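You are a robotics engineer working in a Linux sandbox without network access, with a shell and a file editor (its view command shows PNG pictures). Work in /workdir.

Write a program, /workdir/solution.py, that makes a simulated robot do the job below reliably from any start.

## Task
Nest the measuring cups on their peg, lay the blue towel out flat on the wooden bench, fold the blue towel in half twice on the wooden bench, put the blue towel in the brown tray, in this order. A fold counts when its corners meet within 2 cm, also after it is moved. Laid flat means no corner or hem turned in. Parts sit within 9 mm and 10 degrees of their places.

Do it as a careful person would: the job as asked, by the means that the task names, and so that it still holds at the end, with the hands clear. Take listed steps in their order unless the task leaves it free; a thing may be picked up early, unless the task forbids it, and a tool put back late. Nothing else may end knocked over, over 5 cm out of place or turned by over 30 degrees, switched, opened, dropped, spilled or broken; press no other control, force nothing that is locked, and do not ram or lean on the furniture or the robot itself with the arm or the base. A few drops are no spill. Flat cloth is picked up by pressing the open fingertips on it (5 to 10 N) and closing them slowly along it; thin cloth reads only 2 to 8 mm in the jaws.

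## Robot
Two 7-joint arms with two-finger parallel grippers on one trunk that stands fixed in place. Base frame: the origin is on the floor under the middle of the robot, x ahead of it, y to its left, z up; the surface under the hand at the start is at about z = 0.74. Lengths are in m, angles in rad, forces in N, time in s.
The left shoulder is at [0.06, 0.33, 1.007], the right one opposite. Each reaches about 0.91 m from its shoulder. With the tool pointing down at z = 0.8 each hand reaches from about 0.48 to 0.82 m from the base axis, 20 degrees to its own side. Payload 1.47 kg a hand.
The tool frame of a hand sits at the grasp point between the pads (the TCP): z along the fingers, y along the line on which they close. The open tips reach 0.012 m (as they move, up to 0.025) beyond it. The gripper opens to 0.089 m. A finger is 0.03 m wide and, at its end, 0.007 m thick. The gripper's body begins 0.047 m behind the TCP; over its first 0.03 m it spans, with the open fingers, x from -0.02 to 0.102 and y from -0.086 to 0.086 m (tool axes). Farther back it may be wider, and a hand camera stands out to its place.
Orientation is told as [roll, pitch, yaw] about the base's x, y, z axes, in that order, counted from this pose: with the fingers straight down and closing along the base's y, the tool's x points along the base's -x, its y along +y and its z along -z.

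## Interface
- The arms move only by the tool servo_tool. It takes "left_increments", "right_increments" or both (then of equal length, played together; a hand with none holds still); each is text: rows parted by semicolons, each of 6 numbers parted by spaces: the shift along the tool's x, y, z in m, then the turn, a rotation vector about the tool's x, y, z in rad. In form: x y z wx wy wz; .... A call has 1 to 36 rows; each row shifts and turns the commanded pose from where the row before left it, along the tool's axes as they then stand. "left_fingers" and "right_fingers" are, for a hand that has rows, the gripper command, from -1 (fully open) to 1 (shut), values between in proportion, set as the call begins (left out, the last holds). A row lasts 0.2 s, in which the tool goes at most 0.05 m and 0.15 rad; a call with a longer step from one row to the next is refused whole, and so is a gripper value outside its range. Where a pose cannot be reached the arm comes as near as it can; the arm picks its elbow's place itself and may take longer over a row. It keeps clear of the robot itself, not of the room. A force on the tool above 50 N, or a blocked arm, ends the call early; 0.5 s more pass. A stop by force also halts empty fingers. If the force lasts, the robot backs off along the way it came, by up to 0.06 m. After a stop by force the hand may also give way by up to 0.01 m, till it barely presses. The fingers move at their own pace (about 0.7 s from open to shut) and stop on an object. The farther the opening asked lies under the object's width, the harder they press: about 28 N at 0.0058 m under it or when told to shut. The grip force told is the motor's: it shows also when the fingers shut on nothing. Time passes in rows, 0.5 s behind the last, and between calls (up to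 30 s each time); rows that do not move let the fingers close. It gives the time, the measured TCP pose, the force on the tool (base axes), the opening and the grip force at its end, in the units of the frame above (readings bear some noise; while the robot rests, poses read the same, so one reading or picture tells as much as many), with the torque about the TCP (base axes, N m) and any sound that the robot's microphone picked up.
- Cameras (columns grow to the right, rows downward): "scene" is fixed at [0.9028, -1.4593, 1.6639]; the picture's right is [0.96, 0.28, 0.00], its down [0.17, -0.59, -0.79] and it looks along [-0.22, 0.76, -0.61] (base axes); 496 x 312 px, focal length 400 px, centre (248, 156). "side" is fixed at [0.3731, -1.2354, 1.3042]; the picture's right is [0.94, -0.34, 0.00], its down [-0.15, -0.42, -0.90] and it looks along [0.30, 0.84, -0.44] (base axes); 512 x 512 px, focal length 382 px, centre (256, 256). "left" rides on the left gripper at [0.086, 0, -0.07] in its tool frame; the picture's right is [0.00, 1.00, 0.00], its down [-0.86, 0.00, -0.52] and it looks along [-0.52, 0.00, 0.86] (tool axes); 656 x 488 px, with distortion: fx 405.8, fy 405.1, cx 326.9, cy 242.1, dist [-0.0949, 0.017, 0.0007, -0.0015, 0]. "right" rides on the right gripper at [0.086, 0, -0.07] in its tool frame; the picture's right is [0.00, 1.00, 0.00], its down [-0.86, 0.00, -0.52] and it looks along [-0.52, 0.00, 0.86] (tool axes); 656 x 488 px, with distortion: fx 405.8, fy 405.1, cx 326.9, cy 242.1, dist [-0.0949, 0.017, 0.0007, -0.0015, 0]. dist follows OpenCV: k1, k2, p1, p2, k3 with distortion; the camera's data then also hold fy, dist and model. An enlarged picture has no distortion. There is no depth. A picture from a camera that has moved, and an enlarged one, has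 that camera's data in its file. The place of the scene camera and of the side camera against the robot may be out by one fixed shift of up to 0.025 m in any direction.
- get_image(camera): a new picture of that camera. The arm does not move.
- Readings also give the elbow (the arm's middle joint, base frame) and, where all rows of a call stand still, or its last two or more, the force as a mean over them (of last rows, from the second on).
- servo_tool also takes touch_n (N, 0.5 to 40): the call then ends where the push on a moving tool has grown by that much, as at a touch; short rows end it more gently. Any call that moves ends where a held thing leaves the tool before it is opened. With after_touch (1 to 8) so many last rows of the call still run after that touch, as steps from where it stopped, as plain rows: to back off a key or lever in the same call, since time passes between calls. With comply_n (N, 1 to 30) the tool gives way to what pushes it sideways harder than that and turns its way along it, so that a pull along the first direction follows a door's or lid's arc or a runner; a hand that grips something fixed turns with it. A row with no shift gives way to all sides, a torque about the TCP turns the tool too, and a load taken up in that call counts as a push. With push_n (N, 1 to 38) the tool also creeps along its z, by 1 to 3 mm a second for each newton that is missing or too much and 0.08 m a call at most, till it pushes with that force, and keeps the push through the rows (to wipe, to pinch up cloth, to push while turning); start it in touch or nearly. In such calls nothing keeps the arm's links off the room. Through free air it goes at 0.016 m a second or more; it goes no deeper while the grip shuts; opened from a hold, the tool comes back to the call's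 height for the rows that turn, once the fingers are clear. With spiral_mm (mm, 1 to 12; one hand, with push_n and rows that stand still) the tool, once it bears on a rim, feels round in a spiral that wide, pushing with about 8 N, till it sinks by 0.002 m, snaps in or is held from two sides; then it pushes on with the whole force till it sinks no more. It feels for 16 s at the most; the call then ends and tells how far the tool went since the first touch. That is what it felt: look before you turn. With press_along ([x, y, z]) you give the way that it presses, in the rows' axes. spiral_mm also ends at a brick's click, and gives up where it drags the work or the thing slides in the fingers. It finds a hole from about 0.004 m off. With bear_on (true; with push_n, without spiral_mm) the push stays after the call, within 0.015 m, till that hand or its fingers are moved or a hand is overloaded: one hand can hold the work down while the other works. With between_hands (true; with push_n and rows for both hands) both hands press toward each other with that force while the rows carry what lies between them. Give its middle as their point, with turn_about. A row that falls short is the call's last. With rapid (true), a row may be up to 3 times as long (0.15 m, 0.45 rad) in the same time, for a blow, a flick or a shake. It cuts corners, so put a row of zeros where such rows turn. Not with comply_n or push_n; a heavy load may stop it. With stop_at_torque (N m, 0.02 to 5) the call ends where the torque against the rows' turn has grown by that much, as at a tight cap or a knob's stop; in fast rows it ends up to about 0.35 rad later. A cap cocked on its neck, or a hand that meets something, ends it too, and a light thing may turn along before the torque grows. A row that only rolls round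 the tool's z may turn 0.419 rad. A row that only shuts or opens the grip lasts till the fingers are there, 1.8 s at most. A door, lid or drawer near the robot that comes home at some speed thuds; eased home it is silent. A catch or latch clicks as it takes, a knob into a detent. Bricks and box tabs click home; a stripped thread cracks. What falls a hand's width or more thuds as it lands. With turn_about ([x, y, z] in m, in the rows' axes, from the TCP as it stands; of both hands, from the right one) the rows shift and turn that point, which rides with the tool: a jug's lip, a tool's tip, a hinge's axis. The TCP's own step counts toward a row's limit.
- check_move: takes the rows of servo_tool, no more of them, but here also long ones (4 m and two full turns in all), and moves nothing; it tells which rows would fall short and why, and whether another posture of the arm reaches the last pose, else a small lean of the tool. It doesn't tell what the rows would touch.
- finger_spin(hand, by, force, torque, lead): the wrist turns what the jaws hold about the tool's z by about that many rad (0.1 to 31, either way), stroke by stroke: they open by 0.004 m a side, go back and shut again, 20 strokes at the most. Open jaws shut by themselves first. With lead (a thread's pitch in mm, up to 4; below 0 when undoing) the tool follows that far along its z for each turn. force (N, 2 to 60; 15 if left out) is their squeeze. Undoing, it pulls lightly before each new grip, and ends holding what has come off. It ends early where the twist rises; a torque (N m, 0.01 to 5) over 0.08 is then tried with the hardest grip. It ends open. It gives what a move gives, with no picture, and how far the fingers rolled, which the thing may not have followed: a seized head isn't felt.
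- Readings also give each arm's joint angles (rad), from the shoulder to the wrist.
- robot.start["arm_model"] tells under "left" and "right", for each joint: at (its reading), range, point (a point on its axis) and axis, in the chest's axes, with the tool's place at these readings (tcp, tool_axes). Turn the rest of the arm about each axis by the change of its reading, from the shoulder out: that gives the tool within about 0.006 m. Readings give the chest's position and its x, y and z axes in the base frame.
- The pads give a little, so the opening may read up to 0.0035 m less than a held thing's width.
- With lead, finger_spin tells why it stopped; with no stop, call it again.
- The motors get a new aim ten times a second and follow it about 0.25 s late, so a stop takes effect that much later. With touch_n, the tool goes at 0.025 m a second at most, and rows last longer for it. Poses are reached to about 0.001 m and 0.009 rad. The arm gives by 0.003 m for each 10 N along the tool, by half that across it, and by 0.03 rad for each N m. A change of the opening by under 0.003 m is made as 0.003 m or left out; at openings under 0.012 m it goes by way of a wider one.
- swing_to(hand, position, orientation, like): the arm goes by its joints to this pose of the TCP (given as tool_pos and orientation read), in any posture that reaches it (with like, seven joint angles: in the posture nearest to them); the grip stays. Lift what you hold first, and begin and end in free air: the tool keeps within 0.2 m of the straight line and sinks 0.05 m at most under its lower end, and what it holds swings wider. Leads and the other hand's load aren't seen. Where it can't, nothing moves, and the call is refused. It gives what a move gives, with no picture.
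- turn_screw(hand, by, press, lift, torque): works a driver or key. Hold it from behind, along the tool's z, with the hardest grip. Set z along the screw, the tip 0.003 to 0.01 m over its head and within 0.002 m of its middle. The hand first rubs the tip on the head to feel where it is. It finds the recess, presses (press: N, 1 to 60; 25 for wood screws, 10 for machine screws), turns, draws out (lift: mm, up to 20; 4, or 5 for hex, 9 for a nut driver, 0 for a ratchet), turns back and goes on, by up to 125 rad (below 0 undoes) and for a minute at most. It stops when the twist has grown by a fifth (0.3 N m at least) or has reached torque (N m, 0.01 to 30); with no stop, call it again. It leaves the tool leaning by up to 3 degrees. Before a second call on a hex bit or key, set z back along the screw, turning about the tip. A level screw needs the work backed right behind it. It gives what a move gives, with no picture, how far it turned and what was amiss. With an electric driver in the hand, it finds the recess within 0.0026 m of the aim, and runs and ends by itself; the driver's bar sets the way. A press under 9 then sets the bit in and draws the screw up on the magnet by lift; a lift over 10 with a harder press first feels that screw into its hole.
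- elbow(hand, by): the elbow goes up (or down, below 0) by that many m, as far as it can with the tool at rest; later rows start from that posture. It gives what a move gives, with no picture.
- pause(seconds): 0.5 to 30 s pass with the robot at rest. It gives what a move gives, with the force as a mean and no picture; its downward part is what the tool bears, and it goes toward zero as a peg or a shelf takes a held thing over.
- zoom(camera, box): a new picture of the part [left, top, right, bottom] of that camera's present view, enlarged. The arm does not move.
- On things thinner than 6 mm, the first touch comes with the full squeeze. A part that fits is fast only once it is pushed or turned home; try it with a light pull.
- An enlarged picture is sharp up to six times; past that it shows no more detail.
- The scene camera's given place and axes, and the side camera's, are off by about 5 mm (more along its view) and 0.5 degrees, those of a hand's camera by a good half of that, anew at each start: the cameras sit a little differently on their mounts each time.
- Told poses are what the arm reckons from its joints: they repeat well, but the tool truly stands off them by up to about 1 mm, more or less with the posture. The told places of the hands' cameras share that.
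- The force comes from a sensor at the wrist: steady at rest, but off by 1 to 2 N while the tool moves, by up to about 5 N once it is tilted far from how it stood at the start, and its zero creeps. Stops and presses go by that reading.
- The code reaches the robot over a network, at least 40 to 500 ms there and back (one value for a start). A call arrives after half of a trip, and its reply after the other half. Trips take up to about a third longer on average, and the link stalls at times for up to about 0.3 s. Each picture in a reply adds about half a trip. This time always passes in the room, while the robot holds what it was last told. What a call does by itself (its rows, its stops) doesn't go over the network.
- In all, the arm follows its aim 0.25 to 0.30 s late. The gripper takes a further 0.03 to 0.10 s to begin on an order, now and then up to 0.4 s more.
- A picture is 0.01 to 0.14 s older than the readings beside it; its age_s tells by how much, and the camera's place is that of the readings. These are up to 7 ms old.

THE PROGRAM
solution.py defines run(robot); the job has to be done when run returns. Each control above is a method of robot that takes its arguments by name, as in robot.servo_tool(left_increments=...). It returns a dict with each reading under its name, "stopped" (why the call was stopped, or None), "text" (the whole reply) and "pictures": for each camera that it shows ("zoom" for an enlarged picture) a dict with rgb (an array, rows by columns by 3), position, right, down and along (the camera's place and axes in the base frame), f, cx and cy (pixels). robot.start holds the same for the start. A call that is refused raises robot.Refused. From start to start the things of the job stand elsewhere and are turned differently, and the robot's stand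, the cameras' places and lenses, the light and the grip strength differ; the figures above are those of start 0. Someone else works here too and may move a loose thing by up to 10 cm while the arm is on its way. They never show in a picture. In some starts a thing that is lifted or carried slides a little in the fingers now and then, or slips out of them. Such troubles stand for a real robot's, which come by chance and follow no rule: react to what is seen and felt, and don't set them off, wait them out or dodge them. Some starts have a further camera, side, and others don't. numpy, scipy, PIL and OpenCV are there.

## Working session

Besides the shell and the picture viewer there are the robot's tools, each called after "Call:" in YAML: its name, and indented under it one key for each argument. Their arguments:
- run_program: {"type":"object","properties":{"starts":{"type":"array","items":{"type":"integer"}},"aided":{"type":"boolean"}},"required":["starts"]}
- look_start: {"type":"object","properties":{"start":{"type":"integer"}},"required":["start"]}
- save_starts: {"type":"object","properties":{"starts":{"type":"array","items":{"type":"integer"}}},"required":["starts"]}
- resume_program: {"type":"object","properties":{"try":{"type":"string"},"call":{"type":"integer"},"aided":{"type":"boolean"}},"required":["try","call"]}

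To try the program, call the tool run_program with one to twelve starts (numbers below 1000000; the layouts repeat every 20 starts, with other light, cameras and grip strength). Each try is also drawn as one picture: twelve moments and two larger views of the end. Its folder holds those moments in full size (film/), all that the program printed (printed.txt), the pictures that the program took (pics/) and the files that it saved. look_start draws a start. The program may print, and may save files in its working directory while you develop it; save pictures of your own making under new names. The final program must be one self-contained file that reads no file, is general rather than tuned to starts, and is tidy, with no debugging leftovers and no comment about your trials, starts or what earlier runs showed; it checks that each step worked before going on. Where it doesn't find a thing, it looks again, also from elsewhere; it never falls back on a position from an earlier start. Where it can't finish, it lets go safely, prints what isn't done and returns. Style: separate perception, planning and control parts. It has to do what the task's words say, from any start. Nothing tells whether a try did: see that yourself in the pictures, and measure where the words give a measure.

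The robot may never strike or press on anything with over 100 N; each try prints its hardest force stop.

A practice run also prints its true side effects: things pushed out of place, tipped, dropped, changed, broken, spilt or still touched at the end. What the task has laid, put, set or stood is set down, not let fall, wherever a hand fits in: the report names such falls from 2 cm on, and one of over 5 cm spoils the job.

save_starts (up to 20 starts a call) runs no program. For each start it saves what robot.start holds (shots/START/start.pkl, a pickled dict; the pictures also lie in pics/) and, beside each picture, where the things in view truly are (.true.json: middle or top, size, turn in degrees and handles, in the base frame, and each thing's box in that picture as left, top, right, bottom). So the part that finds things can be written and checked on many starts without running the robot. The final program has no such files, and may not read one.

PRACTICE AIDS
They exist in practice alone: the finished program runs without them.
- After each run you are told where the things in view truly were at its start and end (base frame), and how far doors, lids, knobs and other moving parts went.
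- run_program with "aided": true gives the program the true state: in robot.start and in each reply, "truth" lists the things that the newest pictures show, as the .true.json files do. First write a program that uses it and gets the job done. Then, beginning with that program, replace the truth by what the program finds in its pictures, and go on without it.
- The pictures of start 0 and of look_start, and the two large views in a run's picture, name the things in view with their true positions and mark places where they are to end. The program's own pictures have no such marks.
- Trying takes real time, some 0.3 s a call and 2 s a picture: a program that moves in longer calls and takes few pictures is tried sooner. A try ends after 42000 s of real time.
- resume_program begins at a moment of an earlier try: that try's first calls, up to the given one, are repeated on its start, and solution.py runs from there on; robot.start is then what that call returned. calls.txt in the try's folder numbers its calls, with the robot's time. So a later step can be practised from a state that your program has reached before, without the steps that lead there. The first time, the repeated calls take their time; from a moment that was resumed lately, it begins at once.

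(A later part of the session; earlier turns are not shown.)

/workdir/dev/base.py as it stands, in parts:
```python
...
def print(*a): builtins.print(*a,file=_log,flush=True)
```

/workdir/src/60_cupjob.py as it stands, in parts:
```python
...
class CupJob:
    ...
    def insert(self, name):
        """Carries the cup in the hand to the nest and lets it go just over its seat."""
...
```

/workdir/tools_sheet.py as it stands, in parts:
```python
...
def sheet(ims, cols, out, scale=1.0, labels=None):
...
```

Call:
run_program:
  starts: [100,101,102,103,104,105,106,107,108,109,110,111]
  aided: false

```text
start 100: the program ran to its end; ended at 688 s after 289 calls; force stops 0; side effects: none; picture: runs/047_start100/film.png
truly, at the start (base frame, m): teal measuring cup middle [0.438, 0.175, 0.784], turned -91.0 degrees; yellow measuring cup middle [0.403, 0.354, 0.772], turned -114.0 degrees; pink measuring cup middle [0.585, 0.193, 0.772], turned 179.0 degrees; orange measuring cup middle [0.678, 0.066, 0.756], turned 1.0 degrees; white measuring cup middle [0.668, 0.331, 0.772], turned 101.0 degrees; blue towel middle [0.412, -0.174, 0.765], its own corners [[0.491, -0.258, 0.741], [0.449, -0.118, 0.76], [0.411, -0.122, 0.815], [0.359, -0.29, 0.742]], 22% lying open; wooden bench top [0.665, -0.16, 0.74], turned -90.0 degrees; linen tray top [0.472, -0.551, 0.746], turned -80.0 degrees; cup board middle [0.535, 0.232, 0.746], turned -91.0 degrees
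truly, at the end (base frame, m): teal measuring cup middle [0.439, 0.175, 0.784], turned -91.0 degrees; yellow measuring cup middle [0.435, 0.175, 0.777], turned -90.0 degrees; pink measuring cup middle [0.431, 0.175, 0.782], turned -91.0 degrees; orange measuring cup middle [0.429, 0.177, 0.787], turned -91.0 degrees; white measuring cup middle [0.425, 0.175, 0.792], turned -91.0 degrees; blue towel middle [0.473, -0.552, 0.75], its own corners [[0.356, -0.488, 0.748], [0.36, -0.488, 0.747], [0.355, -0.491, 0.756], [0.354, -0.486, 0.75]], 26% lying open; wooden bench top [0.665, -0.16, 0.74], turned -90.0 degrees; linen tray top [0.472, -0.551, 0.746], turned -80.0 degrees; brown tray middle [0.472, -0.551, 0.757], turned -80.0 degrees; cup board middle [0.535, 0.232, 0.746], turned -91.0 degrees
The job is done.

start 101: the program ran to its end; ended at 2012 s after 886 calls; force stops 0; side effects: none; picture: runs/047_start101/film.png
truly, at the start (base frame, m): teal measuring cup middle [0.376, 0.245, 0.784], turned -93.0 degrees; yellow measuring cup middle [0.342, 0.414, 0.774], turned -36.0 degrees; pink measuring cup middle [0.528, 0.246, 0.772], turned -163.0 degrees; orange measuring cup middle [0.742, 0.291, 0.76], turned 142.0 degrees; white measuring cup middle [0.556, 0.413, 0.772], turned -145.0 degrees; blue towel middle [0.448, -0.02, 0.759], its own corners [[0.518, -0.128, 0.741], [0.47, 0.037, 0.741], [0.515, 0.026, 0.761], [0.332, -0.106, 0.742]], 29% lying open; wooden bench top [0.665, -0.06, 0.74], turned -90.0 degrees; linen tray top [0.459, -0.418, 0.746], turned -103.0 degrees; cup board middle [0.476, 0.299, 0.746], turned -93.0 degrees; brown tray middle [0.459, -0.418, 0.757], turned -103.0 degrees
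truly, at the end (base frame, m): teal measuring cup middle [0.376, 0.245, 0.784], turned -93.0 degrees; yellow measuring cup middle [0.371, 0.245, 0.777], turned -93.0 degrees; pink measuring cup middle [0.368, 0.245, 0.782], turned -93.0 degrees; orange measuring cup middle [0.365, 0.244, 0.787], turned -93.0 degrees; white measuring cup middle [0.362, 0.245, 0.792], turned -93.0 degrees; blue towel middle [0.45, -0.414, 0.75], its own corners [[0.362, -0.311, 0.755], [0.364, -0.316, 0.752], [0.363, -0.313, 0.766], [0.37, -0.314, 0.755]], 26% lying open; wooden bench top [0.665, -0.06, 0.74], turned -90.0 degrees; linen tray top [0.459, -0.418, 0.746], turned -103.0 degrees; brown tray middle [0.459, -0.418, 0.757], turned -103.0 degrees; cup board middle [0.476, 0.299, 0.746], turned -93.0 degrees
The job is done.

start 102: the program ran to its end; ended at 638 s after 293 calls; force stops 0; side effects: none; picture: runs/047_start102/film.png
truly, at the start (base frame, m): teal measuring cup middle [0.344, 0.186, 0.784], turned -90.0 degrees; yellow measuring cup middle [0.354, 0.348, 0.772], turned 158.0 degrees; pink measuring cup middle [0.49, 0.205, 0.772], turned -180.0 degrees; orange measuring cup middle [0.602, 0.197, 0.772], turned 23.0 degrees; white measuring cup middle [0.57, 0.346, 0.772], turned 124.0 degrees; blue towel middle [0.403, -0.055, 0.761], its own corners [[0.498, -0.135, 0.741], [0.423, 0.003, 0.752], [0.448, -0.009, 0.762], [0.335, -0.171, 0.742]], 27% lying open; wooden bench top [0.615, -0.11, 0.74], turned -90.0 degrees; linen tray top [0.424, -0.418, 0.746], turned -94.0 degrees; cup board middle [0.44, 0.244, 0.746], turned -90.0 degrees
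truly, at the end (base frame, m): teal measuring cup middle [0.343, 0.186, 0.784], turned -90.0 degrees; yellow measuring cup middle [0.34, 0.185, 0.777], turned -90.0 degrees; pink measuring cup middle [0.335, 0.186, 0.782], turned -90.0 degrees; orange measuring cup middle [0.333, 0.186, 0.787], turned -89.0 degrees; white measuring cup middle [0.33, 0.187, 0.792], turned -90.0 degrees; blue towel middle [0.422, -0.415, 0.751], its own corners [[0.32, -0.325, 0.748], [0.32, -0.328, 0.747], [0.325, -0.329, 0.758], [0.352, -0.333, 0.75]], 25% lying open; wooden bench top [0.615, -0.11, 0.74], turned -90.0 degrees; linen tray top [0.424, -0.418, 0.746], turned -94.0 degrees; brown tray middle [0.424, -0.418, 0.757], turned -94.0 degrees; cup board middle [0.44, 0.244, 0.746], turned -90.0 degrees
The job is done.

start 103: the program ran to its end; ended at 565 s after 279 calls; force stops 0; side effects: none; picture: runs/047_start103/film.png
truly, at the start (base frame, m): teal measuring cup middle [0.407, 0.136, 0.784], turned -15.0 degrees; yellow measuring cup middle [0.496, 0.399, 0.768], turned 101.0 degrees; pink measuring cup middle [0.535, 0.227, 0.772], turned -180.0 degrees; orange measuring cup middle [0.712, 0.135, 0.756], turned 69.0 degrees; white measuring cup middle [0.661, 0.321, 0.772], turned 21.0 degrees; blue towel middle [0.475, -0.034, 0.759], its own corners [[0.553, -0.141, 0.741], [0.515, 0.031, 0.741], [0.579, 0.073, 0.76], [0.318, -0.08, 0.741]], 33% lying open; wooden bench top [0.665, -0.11, 0.74], turned -90.0 degrees; linen tray top [0.472, -0.387, 0.746], turned -108.0 degrees; cup board middle [0.485, 0.265, 0.746], turned -90.0 degrees; brown tray middle [0.472, -0.387, 0.757], turned -108.0 degrees
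truly, at the end (base frame, m): teal measuring cup middle [0.407, 0.136, 0.784], turned -15.0 degrees; yellow measuring cup middle [0.407, 0.131, 0.777], turned -15.0 degrees; pink measuring cup middle [0.406, 0.128, 0.782], turned -15.0 degrees; orange measuring cup middle [0.404, 0.125, 0.787], turned -15.0 degrees; white measuring cup middle [0.404, 0.122, 0.792], turned -14.0 degrees; blue towel middle [0.465, -0.393, 0.749], its own corners [[0.381, -0.291, 0.755], [0.383, -0.284, 0.75], [0.382, -0.285, 0.748], [0.384, -0.288, 0.747]], 26% lying open; wooden bench top [0.665, -0.11, 0.74], turned -90.0 degrees; linen tray top [0.471, -0.396, 0.746], turned -108.0 degrees; brown tray middle [0.471, -0.396, 0.757], turned -108.0 degrees; cup board middle [0.485, 0.265, 0.746], turned -90.0 degrees
The job is done.

start 104: the program ran to its end; ended at 500 s after 257 calls; force stops 0; side effects: none; picture: runs/047_start104/film.png
truly, at the start (base frame, m): teal measuring cup middle [0.352, 0.195, 0.784], turned -29.0 degrees; yellow measuring cup middle [0.383, 0.382, 0.772], turned 137.0 degrees; pink measuring cup middle [0.511, 0.243, 0.772], turned 173.0 degrees; orange measuring cup middle [0.641, 0.104, 0.757], turned 31.0 degrees; white measuring cup middle [0.627, 0.388, 0.772], turned 152.0 degrees; blue towel middle [0.422, -0.187, 0.761], its own corners [[0.538, -0.233, 0.743], [0.421, -0.116, 0.759], [0.437, -0.127, 0.774], [0.382, -0.307, 0.761]], 26% lying open; wooden bench top [0.615, -0.11, 0.74], turned -90.0 degrees; linen tray top [0.398, -0.419, 0.746], turned -80.0 degrees; cup board middle [0.466, 0.288, 0.746], turned -97.0 degrees; brown tray middle [0.398, -0.419, 0.757], turned -80.0 degrees
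truly, at the end (base frame, m): teal measuring cup middle [0.352, 0.196, 0.784], turned -29.0 degrees; yellow measuring cup middle [0.35, 0.192, 0.777], turned -30.0 degrees; pink measuring cup middle [0.348, 0.188, 0.782], turned -29.0 degrees; orange measuring cup middle [0.346, 0.186, 0.787], turned -30.0 degrees; white measuring cup middle [0.345, 0.184, 0.792], turned -28.0 degrees; blue towel middle [0.393, -0.415, 0.75], its own corners [[0.279, -0.352, 0.763], [0.28, -0.351, 0.751], [0.274, -0.351, 0.749], [0.274, -0.354, 0.747]], 26% lying open; wooden bench top [0.615, -0.11, 0.74], turned -90.0 degrees; linen tray top [0.398, -0.419, 0.746], turned -80.0 degrees; brown tray middle [0.398, -0.419, 0.757], turned -80.0 degrees; cup board middle [0.466, 0.288, 0.746], turned -97.0 degrees
The job is done.

start 105: the program ran to its end; ended at 526 s after 269 calls; force stops 0; side effects: none; picture: runs/047_start105/film.png
truly, at the start (base frame, m): teal measuring cup middle [0.367, 0.225, 0.784], turned -28.0 degrees; yellow measuring cup middle [0.42, 0.469, 0.772], turned 180.0 degrees; pink measuring cup middle [0.514, 0.297, 0.772], turned 175.0 degrees; orange measuring cup middle [0.704, 0.246, 0.757], turned 71.0 degrees; white measuring cup middle [0.582, 0.455, 0.772], turned 111.0 degrees; blue towel middle [0.445, -0.039, 0.761], its own corners [[0.532, -0.132, 0.741], [0.459, 0.016, 0.741], [0.516, 0.082, 0.755], [0.341, -0.14, 0.741]], 29% lying open; wooden bench top [0.615, -0.06, 0.74], turned -90.0 degrees; linen tray top [0.395, -0.432, 0.746], turned -91.0 degrees; cup board middle [0.468, 0.34, 0.746], turned -95.0 degrees; brown tray middle [0.395, -0.432, 0.757], turned -91.0 degrees
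truly, at the end (base frame, m): teal measuring cup middle [0.367, 0.226, 0.784], turned -29.0 degrees; yellow measuring cup middle [0.365, 0.222, 0.777], turned -28.0 degrees; pink measuring cup middle [0.361, 0.219, 0.782], turned -28.0 degrees; orange measuring cup middle [0.36, 0.217, 0.787], turned -27.0 degrees; white measuring cup middle [0.359, 0.214, 0.792], turned -28.0 degrees; blue towel middle [0.401, -0.429, 0.749], its own corners [[0.508, -0.352, 0.753], [0.509, -0.347, 0.752], [0.509, -0.348, 0.75], [0.508, -0.352, 0.748]], 27% lying open; wooden bench top [0.615, -0.06, 0.74], turned -90.0 degrees; linen tray top [0.395, -0.432, 0.746], turned -91.0 degrees; brown tray middle [0.395, -0.432, 0.757], turned -91.0 degrees; cup board middle [0.468, 0.341, 0.746], turned -95.0 degrees
The job is done.

start 106: the program ran to its end; ended at 720 s after 369 calls; force stops 0; side effects: none; picture: runs/047_start106/film.png
truly, at the start (base frame, m): teal measuring cup middle [0.335, 0.226, 0.784], turned -100.0 degrees; yellow measuring cup middle [0.357, 0.465, 0.764], turned 147.0 degrees; pink measuring cup middle [0.499, 0.286, 0.772], turned -178.0 degrees; orange measuring cup middle [0.682, 0.187, 0.757], turned 66.0 degrees; white measuring cup middle [0.595, 0.387, 0.772], turned -168.0 degrees; blue towel middle [0.434, -0.12, 0.762], its own corners [[0.552, -0.184, 0.741], [0.424, -0.073, 0.741], [0.46, -0.072, 0.774], [0.405, -0.251, 0.742]], 26% lying open; wooden bench top [0.615, -0.06, 0.74], turned -90.0 degrees; linen tray top [0.427, -0.435, 0.746], turned -88.0 degrees; cup board middle [0.448, 0.323, 0.746], turned -88.0 degrees
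truly, at the end (base frame, m): teal measuring cup middle [0.337, 0.226, 0.784], turned -100.0 degrees; yellow measuring cup middle [0.333, 0.227, 0.777], turned -101.0 degrees; pink measuring cup middle [0.332, 0.228, 0.782], turned -100.0 degrees; orange measuring cup middle [0.326, 0.229, 0.787], turned -99.0 degrees; white measuring cup middle [0.323, 0.229, 0.792], turned -100.0 degrees; blue towel middle [0.422, -0.433, 0.75], its own corners [[0.317, -0.356, 0.749], [0.316, -0.355, 0.748], [0.313, -0.352, 0.755], [0.315, -0.353, 0.751]], 26% lying open; wooden bench top [0.615, -0.06, 0.74], turned -90.0 degrees; linen tray top [0.427, -0.435, 0.746], turned -88.0 degrees; brown tray middle [0.427, -0.435, 0.757], turned -88.0 degrees; cup board middle [0.45, 0.323, 0.746], turned -89.0 degrees
The job is done.

start 107: the program ran to its end; ended at 600 s after 286 calls; force stops 0; side effects: none; picture: runs/047_start107/film.png
truly, at the start (base frame, m): teal measuring cup middle [0.349, 0.186, 0.784], turned -88.0 degrees; yellow measuring cup middle [0.309, 0.345, 0.772], turned 79.0 degrees; pink measuring cup middle [0.494, 0.211, 0.772], turned -178.0 degrees; orange measuring cup middle [0.645, 0.116, 0.765], turned -14.0 degrees; white measuring cup middle [0.565, 0.346, 0.772], turned 81.0 degrees; blue towel middle [0.412, -0.041, 0.763], its own corners [[0.502, -0.13, 0.741], [0.436, 0.02, 0.756], [0.459, 0.0, 0.789], [0.355, -0.161, 0.741]], 24% lying open; wooden bench top [0.615, -0.11, 0.74], turned -90.0 degrees; linen tray top [0.434, -0.468, 0.746], turned -91.0 degrees; cup board middle [0.443, 0.248, 0.746], turned -88.0 degrees; brown tray middle [0.434, -0.468, 0.757], turned -91.0 degrees
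truly, at the end (base frame, m): teal measuring cup middle [0.349, 0.186, 0.784], turned -88.0 degrees; yellow measuring cup middle [0.346, 0.185, 0.777], turned -88.0 degrees; pink measuring cup middle [0.342, 0.186, 0.782], turned -88.0 degrees; orange measuring cup middle [0.339, 0.185, 0.787], turned -87.0 degrees; white measuring cup middle [0.335, 0.185, 0.792], turned -87.0 degrees; blue towel middle [0.434, -0.462, 0.75], its own corners [[0.541, -0.382, 0.752], [0.537, -0.377, 0.754], [0.535, -0.374, 0.748], [0.54, -0.384, 0.747]], 26% lying open; wooden bench top [0.615, -0.11, 0.74], turned -90.0 degrees; linen tray top [0.434, -0.468, 0.746], turned -91.0 degrees; brown tray middle [0.434, -0.468, 0.757], turned -91.0 degrees; cup board middle [0.443, 0.248, 0.746], turned -88.0 degrees
The job is done.

start 108: the program ran to its end; ended at 557 s after 306 calls; force stops 0; side effects: none; picture: runs/047_start108/film.png
truly, at the start (base frame, m): teal measuring cup middle [0.385, 0.244, 0.784], turned -91.0 degrees; yellow measuring cup middle [0.339, 0.403, 0.772], turned 116.0 degrees; pink measuring cup middle [0.518, 0.217, 0.772], turned -180.0 degrees; orange measuring cup middle [0.739, 0.286, 0.76], turned 86.0 degrees; white measuring cup middle [0.579, 0.368, 0.772], turned 114.0 degrees; blue towel middle [0.522, -0.045, 0.761], its own corners [[0.639, -0.107, 0.741], [0.522, 0.001, 0.741], [0.564, 0.016, 0.757], [0.427, -0.171, 0.742]], 30% lying open; wooden bench top [0.665, -0.06, 0.74], turned -90.0 degrees; linen tray top [0.46, -0.446, 0.746], turned -95.0 degrees; cup board middle [0.483, 0.301, 0.746], turned -91.0 degrees; brown tray middle [0.46, -0.446, 0.757], turned -95.0 degrees
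truly, at the end (base frame, m): teal measuring cup middle [0.382, 0.243, 0.784], turned -102.0 degrees; yellow measuring cup middle [0.377, 0.242, 0.777], turned -102.0 degrees; pink measuring cup middle [0.373, 0.242, 0.782], turned -103.0 degrees; orange measuring cup middle [0.371, 0.243, 0.787], turned -103.0 degrees; white measuring cup middle [0.367, 0.244, 0.792], turned -103.0 degrees; blue towel middle [0.464, -0.446, 0.75], its own corners [[0.577, -0.371, 0.753], [0.572, -0.367, 0.754], [0.572, -0.367, 0.752], [0.569, -0.368, 0.75]], 25% lying open; wooden bench top [0.665, -0.06, 0.74], turned -90.0 degrees; linen tray top [0.46, -0.446, 0.746], turned -95.0 degrees; brown tray middle [0.46, -0.446, 0.757], turned -95.0 degrees; cup board middle [0.483, 0.301, 0.746], turned -91.0 degrees
The job is done.

start 109: the program ran to its end; ended at 4510 s after 1843 calls; force stops 0; side effects: none; picture: runs/047_start109/film.png
truly, at the start (base frame, m): teal measuring cup middle [0.313, 0.208, 0.784], turned -72.0 degrees; yellow measuring cup middle [0.353, 0.383, 0.772], turned -106.0 degrees; pink measuring cup middle [0.5, 0.227, 0.772], turned 177.0 degrees; orange measuring cup middle [0.645, 0.184, 0.772], turned 65.0 degrees; white measuring cup middle [0.531, 0.425, 0.759], turned -168.0 degrees; blue towel middle [0.495, -0.078, 0.762], its own corners [[0.562, -0.194, 0.741], [0.517, -0.029, 0.741], [0.559, -0.059, 0.788], [0.37, -0.167, 0.741]], 29% lying open; wooden bench top [0.615, -0.11, 0.74], turned -90.0 degrees; linen tray top [0.407, -0.401, 0.746], turned -79.0 degrees; cup board middle [0.452, 0.268, 0.746], turned -93.0 degrees; brown tray middle [0.407, -0.401, 0.757], turned -79.0 degrees
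truly, at the end (base frame, m): teal measuring cup middle [0.315, 0.211, 0.784], turned -70.0 degrees; yellow measuring cup middle [0.311, 0.209, 0.777], turned -70.0 degrees; pink measuring cup middle [0.307, 0.208, 0.782], turned -71.0 degrees; orange measuring cup middle [0.304, 0.207, 0.787], turned -70.0 degrees; white measuring cup middle [0.302, 0.207, 0.792], turned -70.0 degrees; blue towel middle [0.414, -0.418, 0.75], its own corners [[0.516, -0.332, 0.749], [0.512, -0.32, 0.747], [0.498, -0.318, 0.749], [0.503, -0.323, 0.747]], 27% lying open; wooden bench top [0.615, -0.11, 0.74], turned -90.0 degrees; linen tray top [0.411, -0.416, 0.746], turned -83.0 degrees; brown tray middle [0.411, -0.416, 0.757], turned -83.0 degrees; cup board middle [0.452, 0.275, 0.746], turned -91.0 degrees
The job is done.

start 110: the program ran to its end; ended at 529 s after 241 calls; force stops 0; side effects: none; picture: runs/047_start110/film.png
truly, at the start (base frame, m): teal measuring cup middle [0.348, 0.191, 0.784], turned 13.0 degrees; yellow measuring cup middle [0.253, 0.378, 0.772], turned -159.0 degrees; pink measuring cup middle [0.49, 0.242, 0.772], turned -178.0 degrees; orange measuring cup middle [0.651, 0.225, 0.762], turned 150.0 degrees; white measuring cup middle [0.445, 0.413, 0.772], turned 175.0 degrees; blue towel middle [0.452, -0.116, 0.761], its own corners [[0.57, -0.157, 0.741], [0.447, -0.048, 0.748], [0.479, -0.055, 0.776], [0.417, -0.251, 0.742]], 26% lying open; wooden bench top [0.615, -0.11, 0.74], turned -90.0 degrees; linen tray top [0.425, -0.45, 0.746], turned -79.0 degrees; cup board middle [0.439, 0.279, 0.746], turned -88.0 degrees; brown tray middle [0.425, -0.45, 0.757], turned -79.0 degrees
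truly, at the end (base frame, m): teal measuring cup middle [0.348, 0.191, 0.784], turned 13.0 degrees; yellow measuring cup middle [0.349, 0.186, 0.777], turned 14.0 degrees; pink measuring cup middle [0.349, 0.183, 0.782], turned 13.0 degrees; orange measuring cup middle [0.35, 0.18, 0.787], turned 13.0 degrees; white measuring cup middle [0.352, 0.177, 0.792], turned 14.0 degrees; blue towel middle [0.428, -0.443, 0.749], its own corners [[0.519, -0.348, 0.754], [0.515, -0.341, 0.756], [0.514, -0.341, 0.75], [0.512, -0.343, 0.748]], 26% lying open; wooden bench top [0.615, -0.11, 0.74], turned -90.0 degrees; linen tray top [0.425, -0.45, 0.746], turned -79.0 degrees; brown tray middle [0.425, -0.45, 0.757], turned -79.0 degrees; cup board middle [0.439, 0.279, 0.746], turned -88.0 degrees
The job is done.

start 111: the program ran to its end; ended at 864 s after 390 calls; force stops 0; side effects: none; picture: runs/047_start111/film.png
truly, at the start (base frame, m): teal measuring cup middle [0.38, 0.239, 0.784], turned -95.0 degrees; yellow measuring cup middle [0.357, 0.411, 0.772], turned 110.0 degrees; pink measuring cup middle [0.547, 0.182, 0.772], turned -36.0 degrees; orange measuring cup middle [0.685, 0.122, 0.756], turned 25.0 degrees; white measuring cup middle [0.564, 0.385, 0.772], turned 65.0 degrees; blue towel middle [0.438, -0.072, 0.76], its own corners [[0.534, -0.13, 0.765], [0.435, -0.024, 0.744], [0.473, -0.025, 0.756], [0.366, -0.194, 0.741]], 27% lying open; wooden bench top [0.665, -0.06, 0.74], turned -90.0 degrees; linen tray top [0.474, -0.368, 0.746], turned -69.0 degrees; cup board middle [0.482, 0.288, 0.746], turned -95.0 degrees; brown tray middle [0.474, -0.368, 0.757], turned -69.0 degrees
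truly, at the end (base frame, m): teal measuring cup middle [0.38, 0.239, 0.784], turned -95.0 degrees; yellow measuring cup middle [0.375, 0.239, 0.777], turned -96.0 degrees; pink measuring cup middle [0.372, 0.24, 0.782], turned -96.0 degrees; orange measuring cup middle [0.369, 0.241, 0.787], turned -95.0 degrees; white measuring cup middle [0.366, 0.24, 0.792], turned -95.0 degrees; blue towel middle [0.482, -0.381, 0.749], its own corners [[0.56, -0.272, 0.748], [0.561, -0.274, 0.747], [0.567, -0.274, 0.753], [0.563, -0.271, 0.75]], 26% lying open; wooden bench top [0.665, -0.06, 0.74], turned -90.0 degrees; linen tray top [0.481, -0.383, 0.746], turned -73.0 degrees; brown tray middle [0.481, -0.383, 0.757], turned -73.0 degrees; cup board middle [0.482, 0.288, 0.746], turned -95.0 degrees
The job is done.
```

```bash
cd /workdir && python3 - <<'EOF'
import numpy as np
K={100:[[0.356,-0.488,0.748],[0.36,-0.488,0.747],[0.355,-0.491,0.756],[0.354,-0.486,0.75]],
101:[[0.362,-0.311,0.755],[0.364,-0.316,0.752],[0.363,-0.313,0.766],[0.37,-0.314,0.755]],
102:[[0.32,-0.325,0.748],[0.32,-0.328,0.747],[0.325,-0.329,0.758],[0.352,-0.333,0.75]],
103:[[0.381,-0.291,0.755],[0.383,-0.284,0.75],[0.382,-0.285,0.748],[0.384,-0.288,0.747]],
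104:[[0.279,-0.352,0.763],[0.28,-0.351,0.751],[0.274,-0.351,0.749],[0.274,-0.354,0.747]],
105:[[0.508,-0.352,0.753],[0.509,-0.347,0.752],[0.509,-0.348,0.75],[0.508,-0.352,0.748]],
106:[[0.317,-0.356,0.749],[0.316,-0.355,0.748],[0.313,-0.352,0.755],[0.315,-0.353,0.751]],
107:[[0.541,-0.382,0.752],[0.537,-0.377,0.754],[0.535,-0.374,0.748],[0.54,-0.384,0.747]],
108:[[0.577,-0.371,0.753],[0.572,-0.367,0.754],[0.572,-0.367,0.752],[0.569,-0.368,0.75]],
109:[[0.516,-0.332,0.749],[0.512,-0.32,0.747],[0.498,-0.318,0.749],[0.503,-0.323,0.747]],
110:[[0.519,-0.348,0.754],[0.515,-0.341,0.756],[0.514,-0.341,0.75],[0.512,-0.343,0.748]],
111:[[0.56,-0.272,0.748],[0.561,-0.274,0.747],[0.567,-0.274,0.753],[0.563,-0.271,0.75]]}
for s,k in K.items():
    k=np.array(k); print(s, round(1000*max(np.linalg.norm(a-b) for a in k for b in k),1))
EOF
ls runs/047_start102 runs/047_start102/film; ls runs/047_start102/pics | wc -l; head -5 runs/047_start102/calls.txt; tail -60 runs/047_start102/calls.txt | cut -c1-160; cat dev/callpic.py; df -h /workdir | tail -1
```

```text
100 10.7
101 14.4
102 33.0
103 9.3
104 16.9
105 6.5
106 8.2
107 11.2
108 9.1
109 22.8
110 10.5
111 8.8
runs/047_start102:
calls.txt
film
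film.png
pics
printed.txt
solution.py

runs/047_start102/film:
00_0s.png
01_28s.png
02_54s.png
03_94s.png
04_123s.png
05_159s.png
06_197s.png
07_251s.png
08_302s.png
09_425s.png
10_532s.png
11_638s.png
122
1 0.2 s get_image
2 0.7 s get_image
3 4.1 s servo_tool
4 4.4 s get_image
5 4.9 s get_image
234 503.8 s servo_tool
235 505.6 s pause
236 511.6 s servo_tool
237 513.0 s servo_tool
238 514.5 s servo_tool
239 515.5 s servo_tool
240 516.9 s servo_tool
241 518.3 s servo_tool
242 520.8 s swing_to
243 524.2 s servo_tool
244 524.5 s get_image
245 532.0 s servo_tool
246 532.5 s get_image
247 532.9 s get_image
248 536.5 s servo_tool
249 538.0 s servo_tool
250 539.2 s servo_tool
251 540.6 s servo_tool
252 542.3 s servo_tool
253 543.6 s servo_tool
254 544.8 s servo_tool
255 546.2 s servo_tool
256 547.4 s servo_tool
257 549.4 s servo_tool
258 551.3 s servo_tool
259 552.6 s servo_tool
260 558.4 s servo_tool
261 564.2 s servo_tool
262 566.3 s servo_tool
263 568.8 s servo_tool
264 575.2 s servo_tool
265 577.0 s pause
266 582.8 s servo_tool
267 584.2 s servo_tool
268 585.8 s servo_tool
269 586.9 s servo_tool
270 588.3 s servo_tool
271 589.5 s servo_tool
272 593.2 s swing_to
273 596.5 s servo_tool
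274 596.9 s get_image
275 600.5 s servo_tool
276 600.8 s get_image
277 605.2 s servo_tool
278 607.4 s servo_tool
279 608.7 s servo_tool
280 610.4 s servo_tool
281 612.0 s servo_tool
282 613.0 s servo_tool
283 614.4 s servo_tool
284 615.4 s servo_tool
285 623.4 s servo_tool
286 625.1 s servo_tool
287 626.6 s servo_tool
288 628.5 s servo_tool
289 629.5 s servo_tool
290 631.0 s servo_tool
291 634.3 s servo_tool
292 634.7 s get_image
293 638.3 s servo_tool
# usage: callpic.py cols scale l:t:r:b run_start:call ...  (the picture that a logged get_image call took)
import sys,glob,re,cv2
sys.path.insert(0,'/workdir'); from tools_sheet import sheet
def call_file(d,n):
    k=0
    for l in open(f'/workdir/runs/{d}/log.txt'):
        m=re.match(r'#(\d+) (get_image|zoom)',l)
        if m:
            k+=1
            if int(m.group(1))==n: break
    return sorted((f for f in glob.glob(f"/workdir/runs/{d}/pics/*.png") if "/000_" not in f), key=lambda f: int(f.split("/")[-1].split("_")[0]))[k-1]
if __name__=='__main__':
    l,t,r,b=map(int,sys.argv[3].split(':')); ims=[]
    for a in sys.argv[4:]:
        d,n=a.split(':'); ims.append(cv2.imread(call_file(d.replace('s','_start'),int(n)))[t:b,l:r])
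    sheet(ims,int(sys.argv[1]),'/workdir/tmp/a.png',float(sys.argv[2]),sys.argv[4:])
/dev/vda        252G  5.2G   76G   7% /
```

View /workdir/runs/047_start102/film.png

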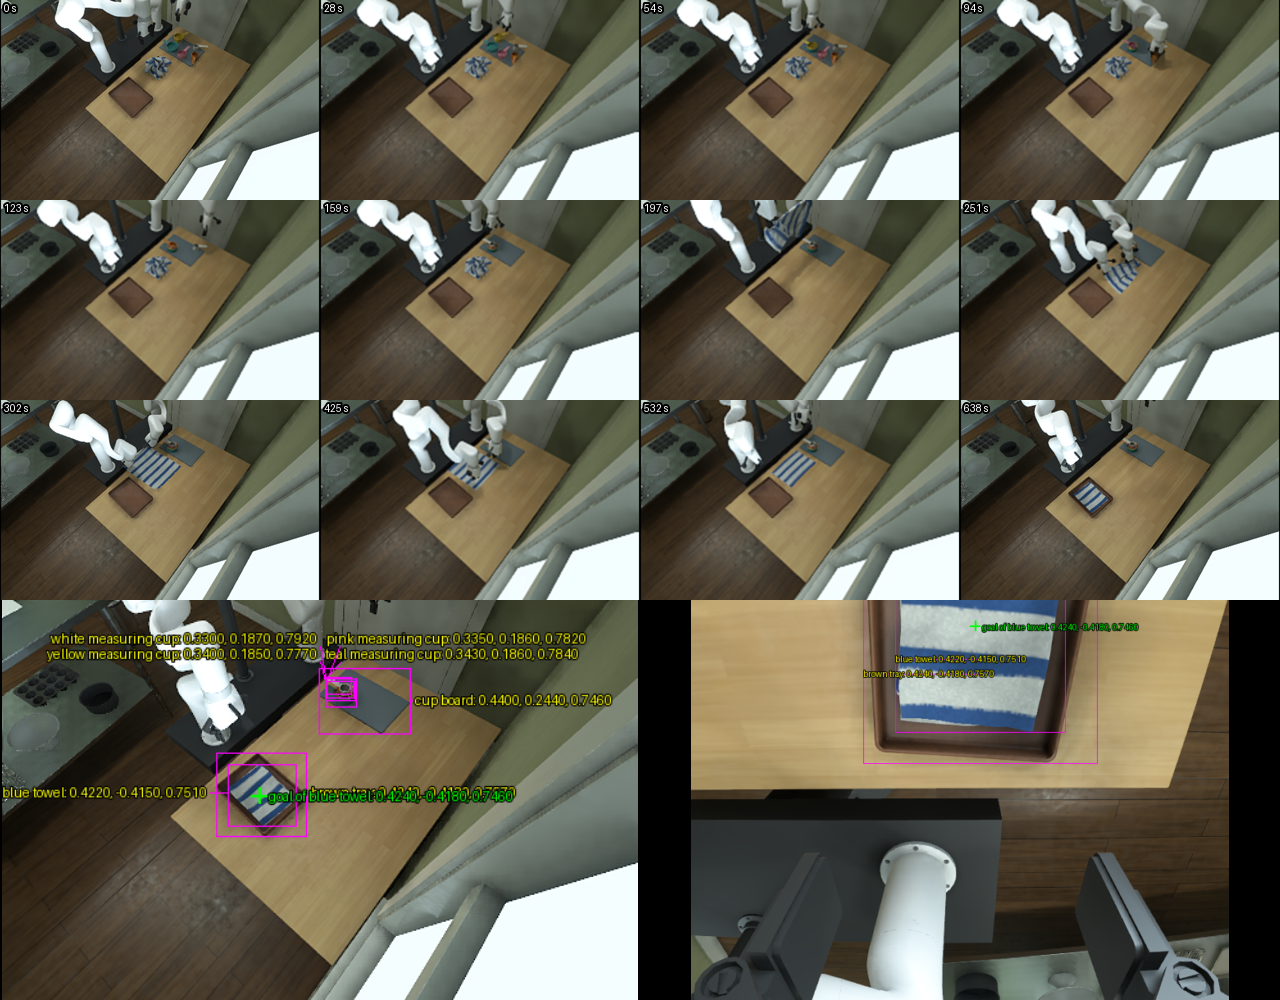

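```bash
cd /workdir && for s in 100 101 102 104 109 111; do echo "== $s"; stat -c '%y %n' runs/047_start$s/solution.py runs/047_start$s/film.png runs/047_start$s/calls.txt | cut -c12-19,36-; ls -t runs/047_start$s/pics | head -1 | xargs -I{} stat -c '%y %n' runs/047_start$s/pics/{} | cut -c12-19,36-; ls -tr runs/047_start$s/pics | head -1 | xargs -I{} stat -c '%y %n' runs/047_start$s/pics/{} | cut -c12-19,36-; done; ls runs/047_start102/pics | grep png | tr '\n' ' '; cmp solution.py runs/047_start102/solution.py && echo same
```

```text
== 100
05:33:23 runs/047_start100/solution.py
00:00:00 runs/047_start100/film.png
00:00:00 runs/047_start100/calls.txt
00:00:00 runs/047_start100/pics/000_left.json
00:00:00 runs/047_start100/pics/334_right.png
== 101
05:33:06 runs/047_start101/solution.py
00:00:00 runs/047_start101/film.png
00:00:00 runs/047_start101/calls.txt
00:00:00 runs/047_start101/pics/000_left.json
00:00:00 runs/047_start101/pics/951_right.png
== 102
05:33:25 runs/047_start102/solution.py
00:00:00 runs/047_start102/film.png
00:00:00 runs/047_start102/calls.txt
00:00:00 runs/047_start102/pics/000_left.json
00:00:00 runs/047_start102/pics/338_right.png
== 104
05:33:06 runs/047_start104/solution.py
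00:00:00 runs/047_start104/film.png
00:00:00 runs/047_start104/calls.txt
00:00:00 runs/047_start104/pics/000_left.json
00:00:00 runs/047_start104/pics/297_right.png
== 109
05:33:06 runs/047_start109/solution.py
00:00:00 runs/047_start109/film.png
00:00:00 runs/047_start109/calls.txt
00:00:00 runs/047_start109/pics/000_left.json
00:00:00 runs/047_start109/pics/997_right.png
== 111
05:33:25 runs/047_start111/solution.py
00:00:00 runs/047_start111/film.png
00:00:00 runs/047_start111/calls.txt
00:00:00 runs/047_start111/pics/000_left.json
00:00:00 runs/047_start111/pics/433_right.png
000_left.png 000_right.png 000_scene.png 000_side.png 001_left.png 002_right.png 004_left.png 005_right.png 008_left.png 009_right.png 011_left.png 012_right.png 017_left.png 021_left.png 026_left.png 029_left.png 031_left.png 039_left.png 041_left.png 045_left.png 050_left.png 053_left.png 055_left.png 063_left.png 065_left.png 069_left.png 074_left.png 077_left.png 079_left.png 086_left.png 089_left.png 095_left.png 100_left.png 102_left.png 105_left.png 112_left.png 114_right.png 117_right.png 141_right.png 167_right.png 183_scene.png 187_right.png 197_right.png 208_right.png 211_left.png 212_right.png 214_left.png 215_right.png 238_right.png 247_right.png 256_right.png 258_left.png 259_right.png 261_left.png 262_right.png 286_right.png 289_left.png 290_right.png 319_right.png 321_right.png 338_right.png same
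```

```bash
cd /workdir && cat tools_sheet.py | head -20; cat > tmp/ps.py <<'EOF'
# usage: ps.py run cols scale l:t:r:b n n n ...
import sys,glob,cv2
sys.path.insert(0,'/workdir'); from tools_sheet import sheet
run=sys.argv[1]; l,t,r,b=map(int,sys.argv[4].split(':'))
ims=[cv2.imread(glob.glob(f'/workdir/runs/{run}/pics/{int(n):03d}_*.png')[0])[t:b,l:r] for n in sys.argv[5:]]
sheet(ims,int(sys.argv[2]),'/workdir/tmp/a.png',float(sys.argv[3]),sys.argv[5:])
EOF
python3 tmp/ps.py 047_start102 3 0.75 0:0:656:420 256 258 259 261 262 286 289 290 319 338; python3 - <<'EOF'
import re,glob
for d in sorted(glob.glob('/workdir/runs/046_*')):
    L=[re.match(r'#\d+ t=([\d.]+) w=(\d+)',l) for l in open(d+'/log.txt')]; L=[m for m in L if m]
    print(d[-7:], L[-1].group(1), sum(int(m.group(2)) for m in L))
EOF
```

```text
import sys, cv2, numpy as np
def sheet(ims, cols, out, scale=1.0, labels=None):
    ims=[cv2.resize(i,None,fx=scale,fy=scale,interpolation=cv2.INTER_AREA if scale<1 else cv2.INTER_CUBIC) for i in ims]
    h=max(i.shape[0] for i in ims); w=max(i.shape[1] for i in ims)
    rows=(len(ims)+cols-1)//cols
    S=np.zeros((rows*h,cols*w,3),np.uint8)
    for k,i in enumerate(ims):
        r,c=divmod(k,cols); S[r*h:r*h+i.shape[0],c*w:c*w+i.shape[1]]=i
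        if labels: cv2.putText(S,str(labels[k]),(c*w+4,r*h+16),cv2.FONT_HERSHEY_SIMPLEX,0.5,(0,255,255),1,cv2.LINE_AA)
    cv2.imwrite(out,S)
start88 73.6 43
start89 686.0 1405
start90 574.0 1295
start91 618.6 1379
start92 508.1 1172
start93 524.3 1234
start94 467.9 1128
start95 584.3 1317
start96 1532.8 4046
start97 692.7 1445
start98 537.7 1253
start99 686.9 1485
```

View /workdir/tmp/a.png

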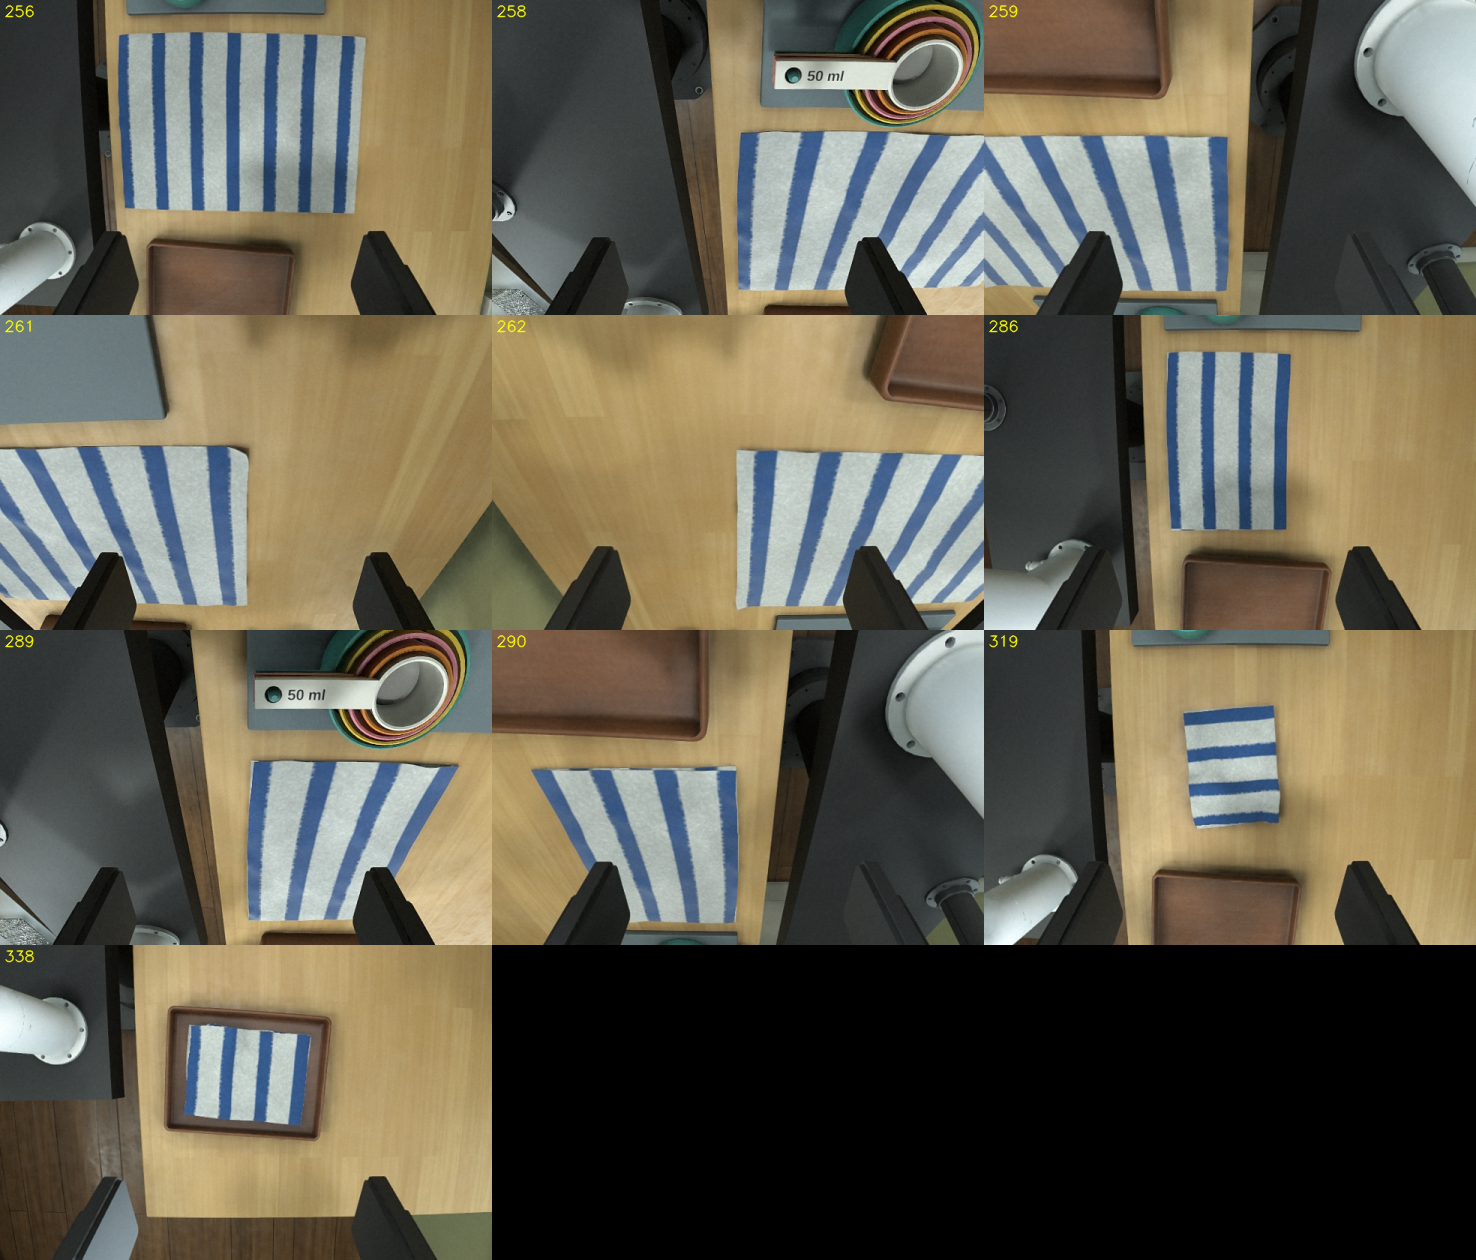

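```bash
cd /workdir && python3 - <<'EOF'
import cv2,sys
sys.path.insert(0,'/workdir'); from tools_sheet import sheet
P='/workdir/runs/047_start102/pics/'
c=[('256_right',440,20),('261_left',280,140),('262_right',290,380),('286_right',220,20),('289_left',310,140),('290_right',280,150),('290_right',280,360),('319_right',245,210),('319_right',245,80),('338_right',225,85),('208_right',440,20),('214_left',280,140)]
ims=[cv2.imread(P+n+'.png')[y:y+80,x:x+90] for n,x,y in c]
sheet(ims,4,'/workdir/tmp/b.png',4,[n for n,_,_ in c])
EOF
ls runs/047_start109/pics | grep png | sort -n | sed 's/.png//; s/_right/r/; s/_left/l/; s/_scene/S/' | tr '\n' ' '; echo; echo;  ls runs/047_start101/pics | grep png | sort -n | sed 's/.png//; s/_right/r/; s/_left/l/; s/_scene/S/' | tr '\n' ' '
```

```text
000l 000r 000S 000_side 001l 002r 004l 005r 008l 009r 012l 013r 017l 021l 026l 029l 031l 039l 042l 045l 050l 053l 056l 064l 066l 070l 075l 078l 080l 088l 090l 093l 095l 098l 109l 111l 113l 117l 122l 124l 126l 133l 136r 138r 162r 181r 193r 204r 223r 232r 241r 243l 244r 246l 248r 270r 273l 274r 303r 305r 328r 351r 373r 394r 416r 434r 443r 452r 470r 478r 488r 490l 491r 493l 494r 517r 519l 520r 548r 550r 567r 569r 590r 613r 634r 656r 679r 693S 697r 705r 714r 716l 717r 719l 720r 740r 748r 758r 779r 796r 805r 814r 816l 817r 819l 820r 839r 848r 858r 878r 896r 904r 918S 922r 930r 937r 957r 975r 983r 991r 993l 994r 996l 997r 1018r 1020l 1021r 1046r 1048r 1066r 1068r 1086r 1107r 1128r 1142S 1146r 1156r 1166r 1168l 1169r 1171l 1172r 1186S 1194r 1196r 1206r 1208r 1216r 1218r 1239r 1257r 1266r 1275r 1293r 1302r 1312r 1314l 1315r 1319l 1320r 1340r 1357r 1367r 1377r 1379l 1380r 1382l 1383r 1405r 1413r 1423r 1443r 1458r 1478r 1495r 1503r 1521r 1529r 1537r 1539l 1540r 1542l 1543r 1565r 1567r 1581S 1585r 1593r 1595r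 1604r 1606r 1623r 1631r 1641r 1661r 1681r 1690r 1699r 1701l 1702r 1704l 1705r 1724r 1732r 1740r 1761r 1775r 1792r 1800r 1808r 1825r 1834r 1842r 1844l 1845r 1847l 1848r 1870r 1872l 1873r 1904r 1906r 1922r 

000l 000r 000S 000_side 001l 002r 004l 005r 008l 009r 011l 012r 016l 020l 025l 027l 030l 037l 040l 046l 051l 054l 056l 064l 066l 070l 075l 078l 080l 087l 090l 093l 098l 101l 103l 110l 112r 116r 141r 167r 189r 205r 229r 253r 274r 290S 294r 304r 313r 315l 316r 319l 320r 341r 343l 344r 373r 376r 393r 395r 417r 440r 461r 479r 487r 495r 498l 499r 501l 502r 523r 526l 527r 553r 555r 575r 597r 619r 640r 660r 681r 702r 722r 743r 745r 766r 786r 807r 824r 832r 841r 859r 867r 875r 877l 878r 880l 881r 904r 906l 907r 933r 935r 951r 
```

View /workdir/tmp/b.png

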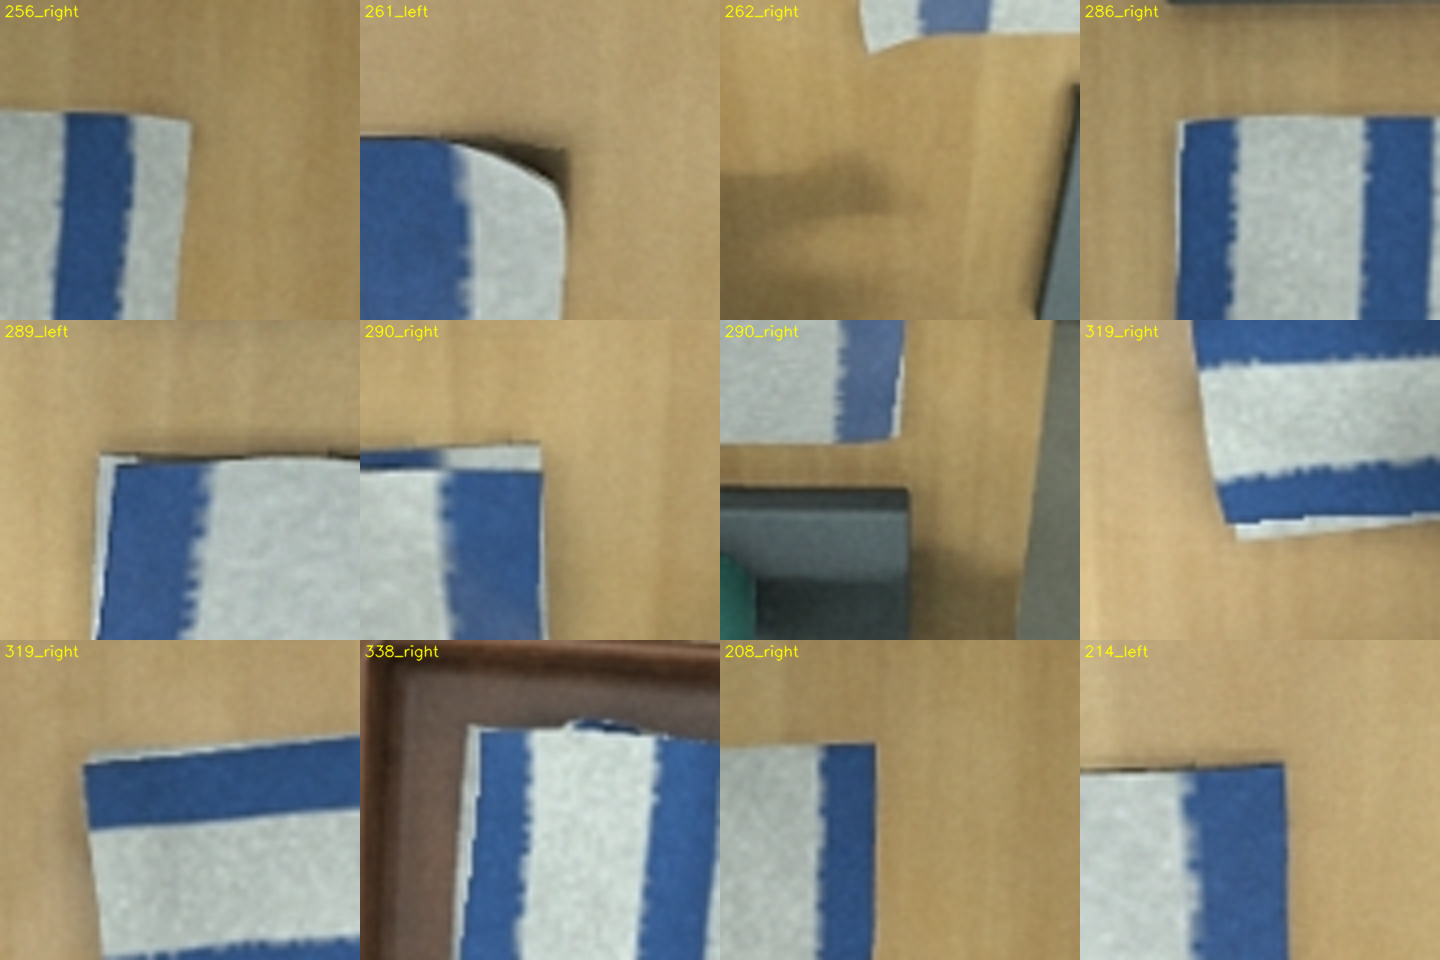

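```bash
cd /workdir && python3 tmp/ps.py 047_start109 8 0.48 110:0:520:340 136 138 162 181 193 204 223 232 241 270 303 328 351 373 394 416 434 443 452 470 478 488 517 548 567 590 613 634 656 679 697 705 714 740 748 758 779 796 805 814 839 848 858 878 896 904 922 930 937 957 975 983 991 1018 1046 1066; cp tmp/a.png tmp/b.png; python3 tmp/ps.py 047_start101 8 0.48 110:0:520:340 116 141 167 189 205 229 253 274 294 304 313 341 373 393 417 440 461 479 487 495 523 553 575 597 619 640 660 681 702 722 743 766 786 807 824 832 841 859 867 875 904 933 951
```

```text
(no output)
```

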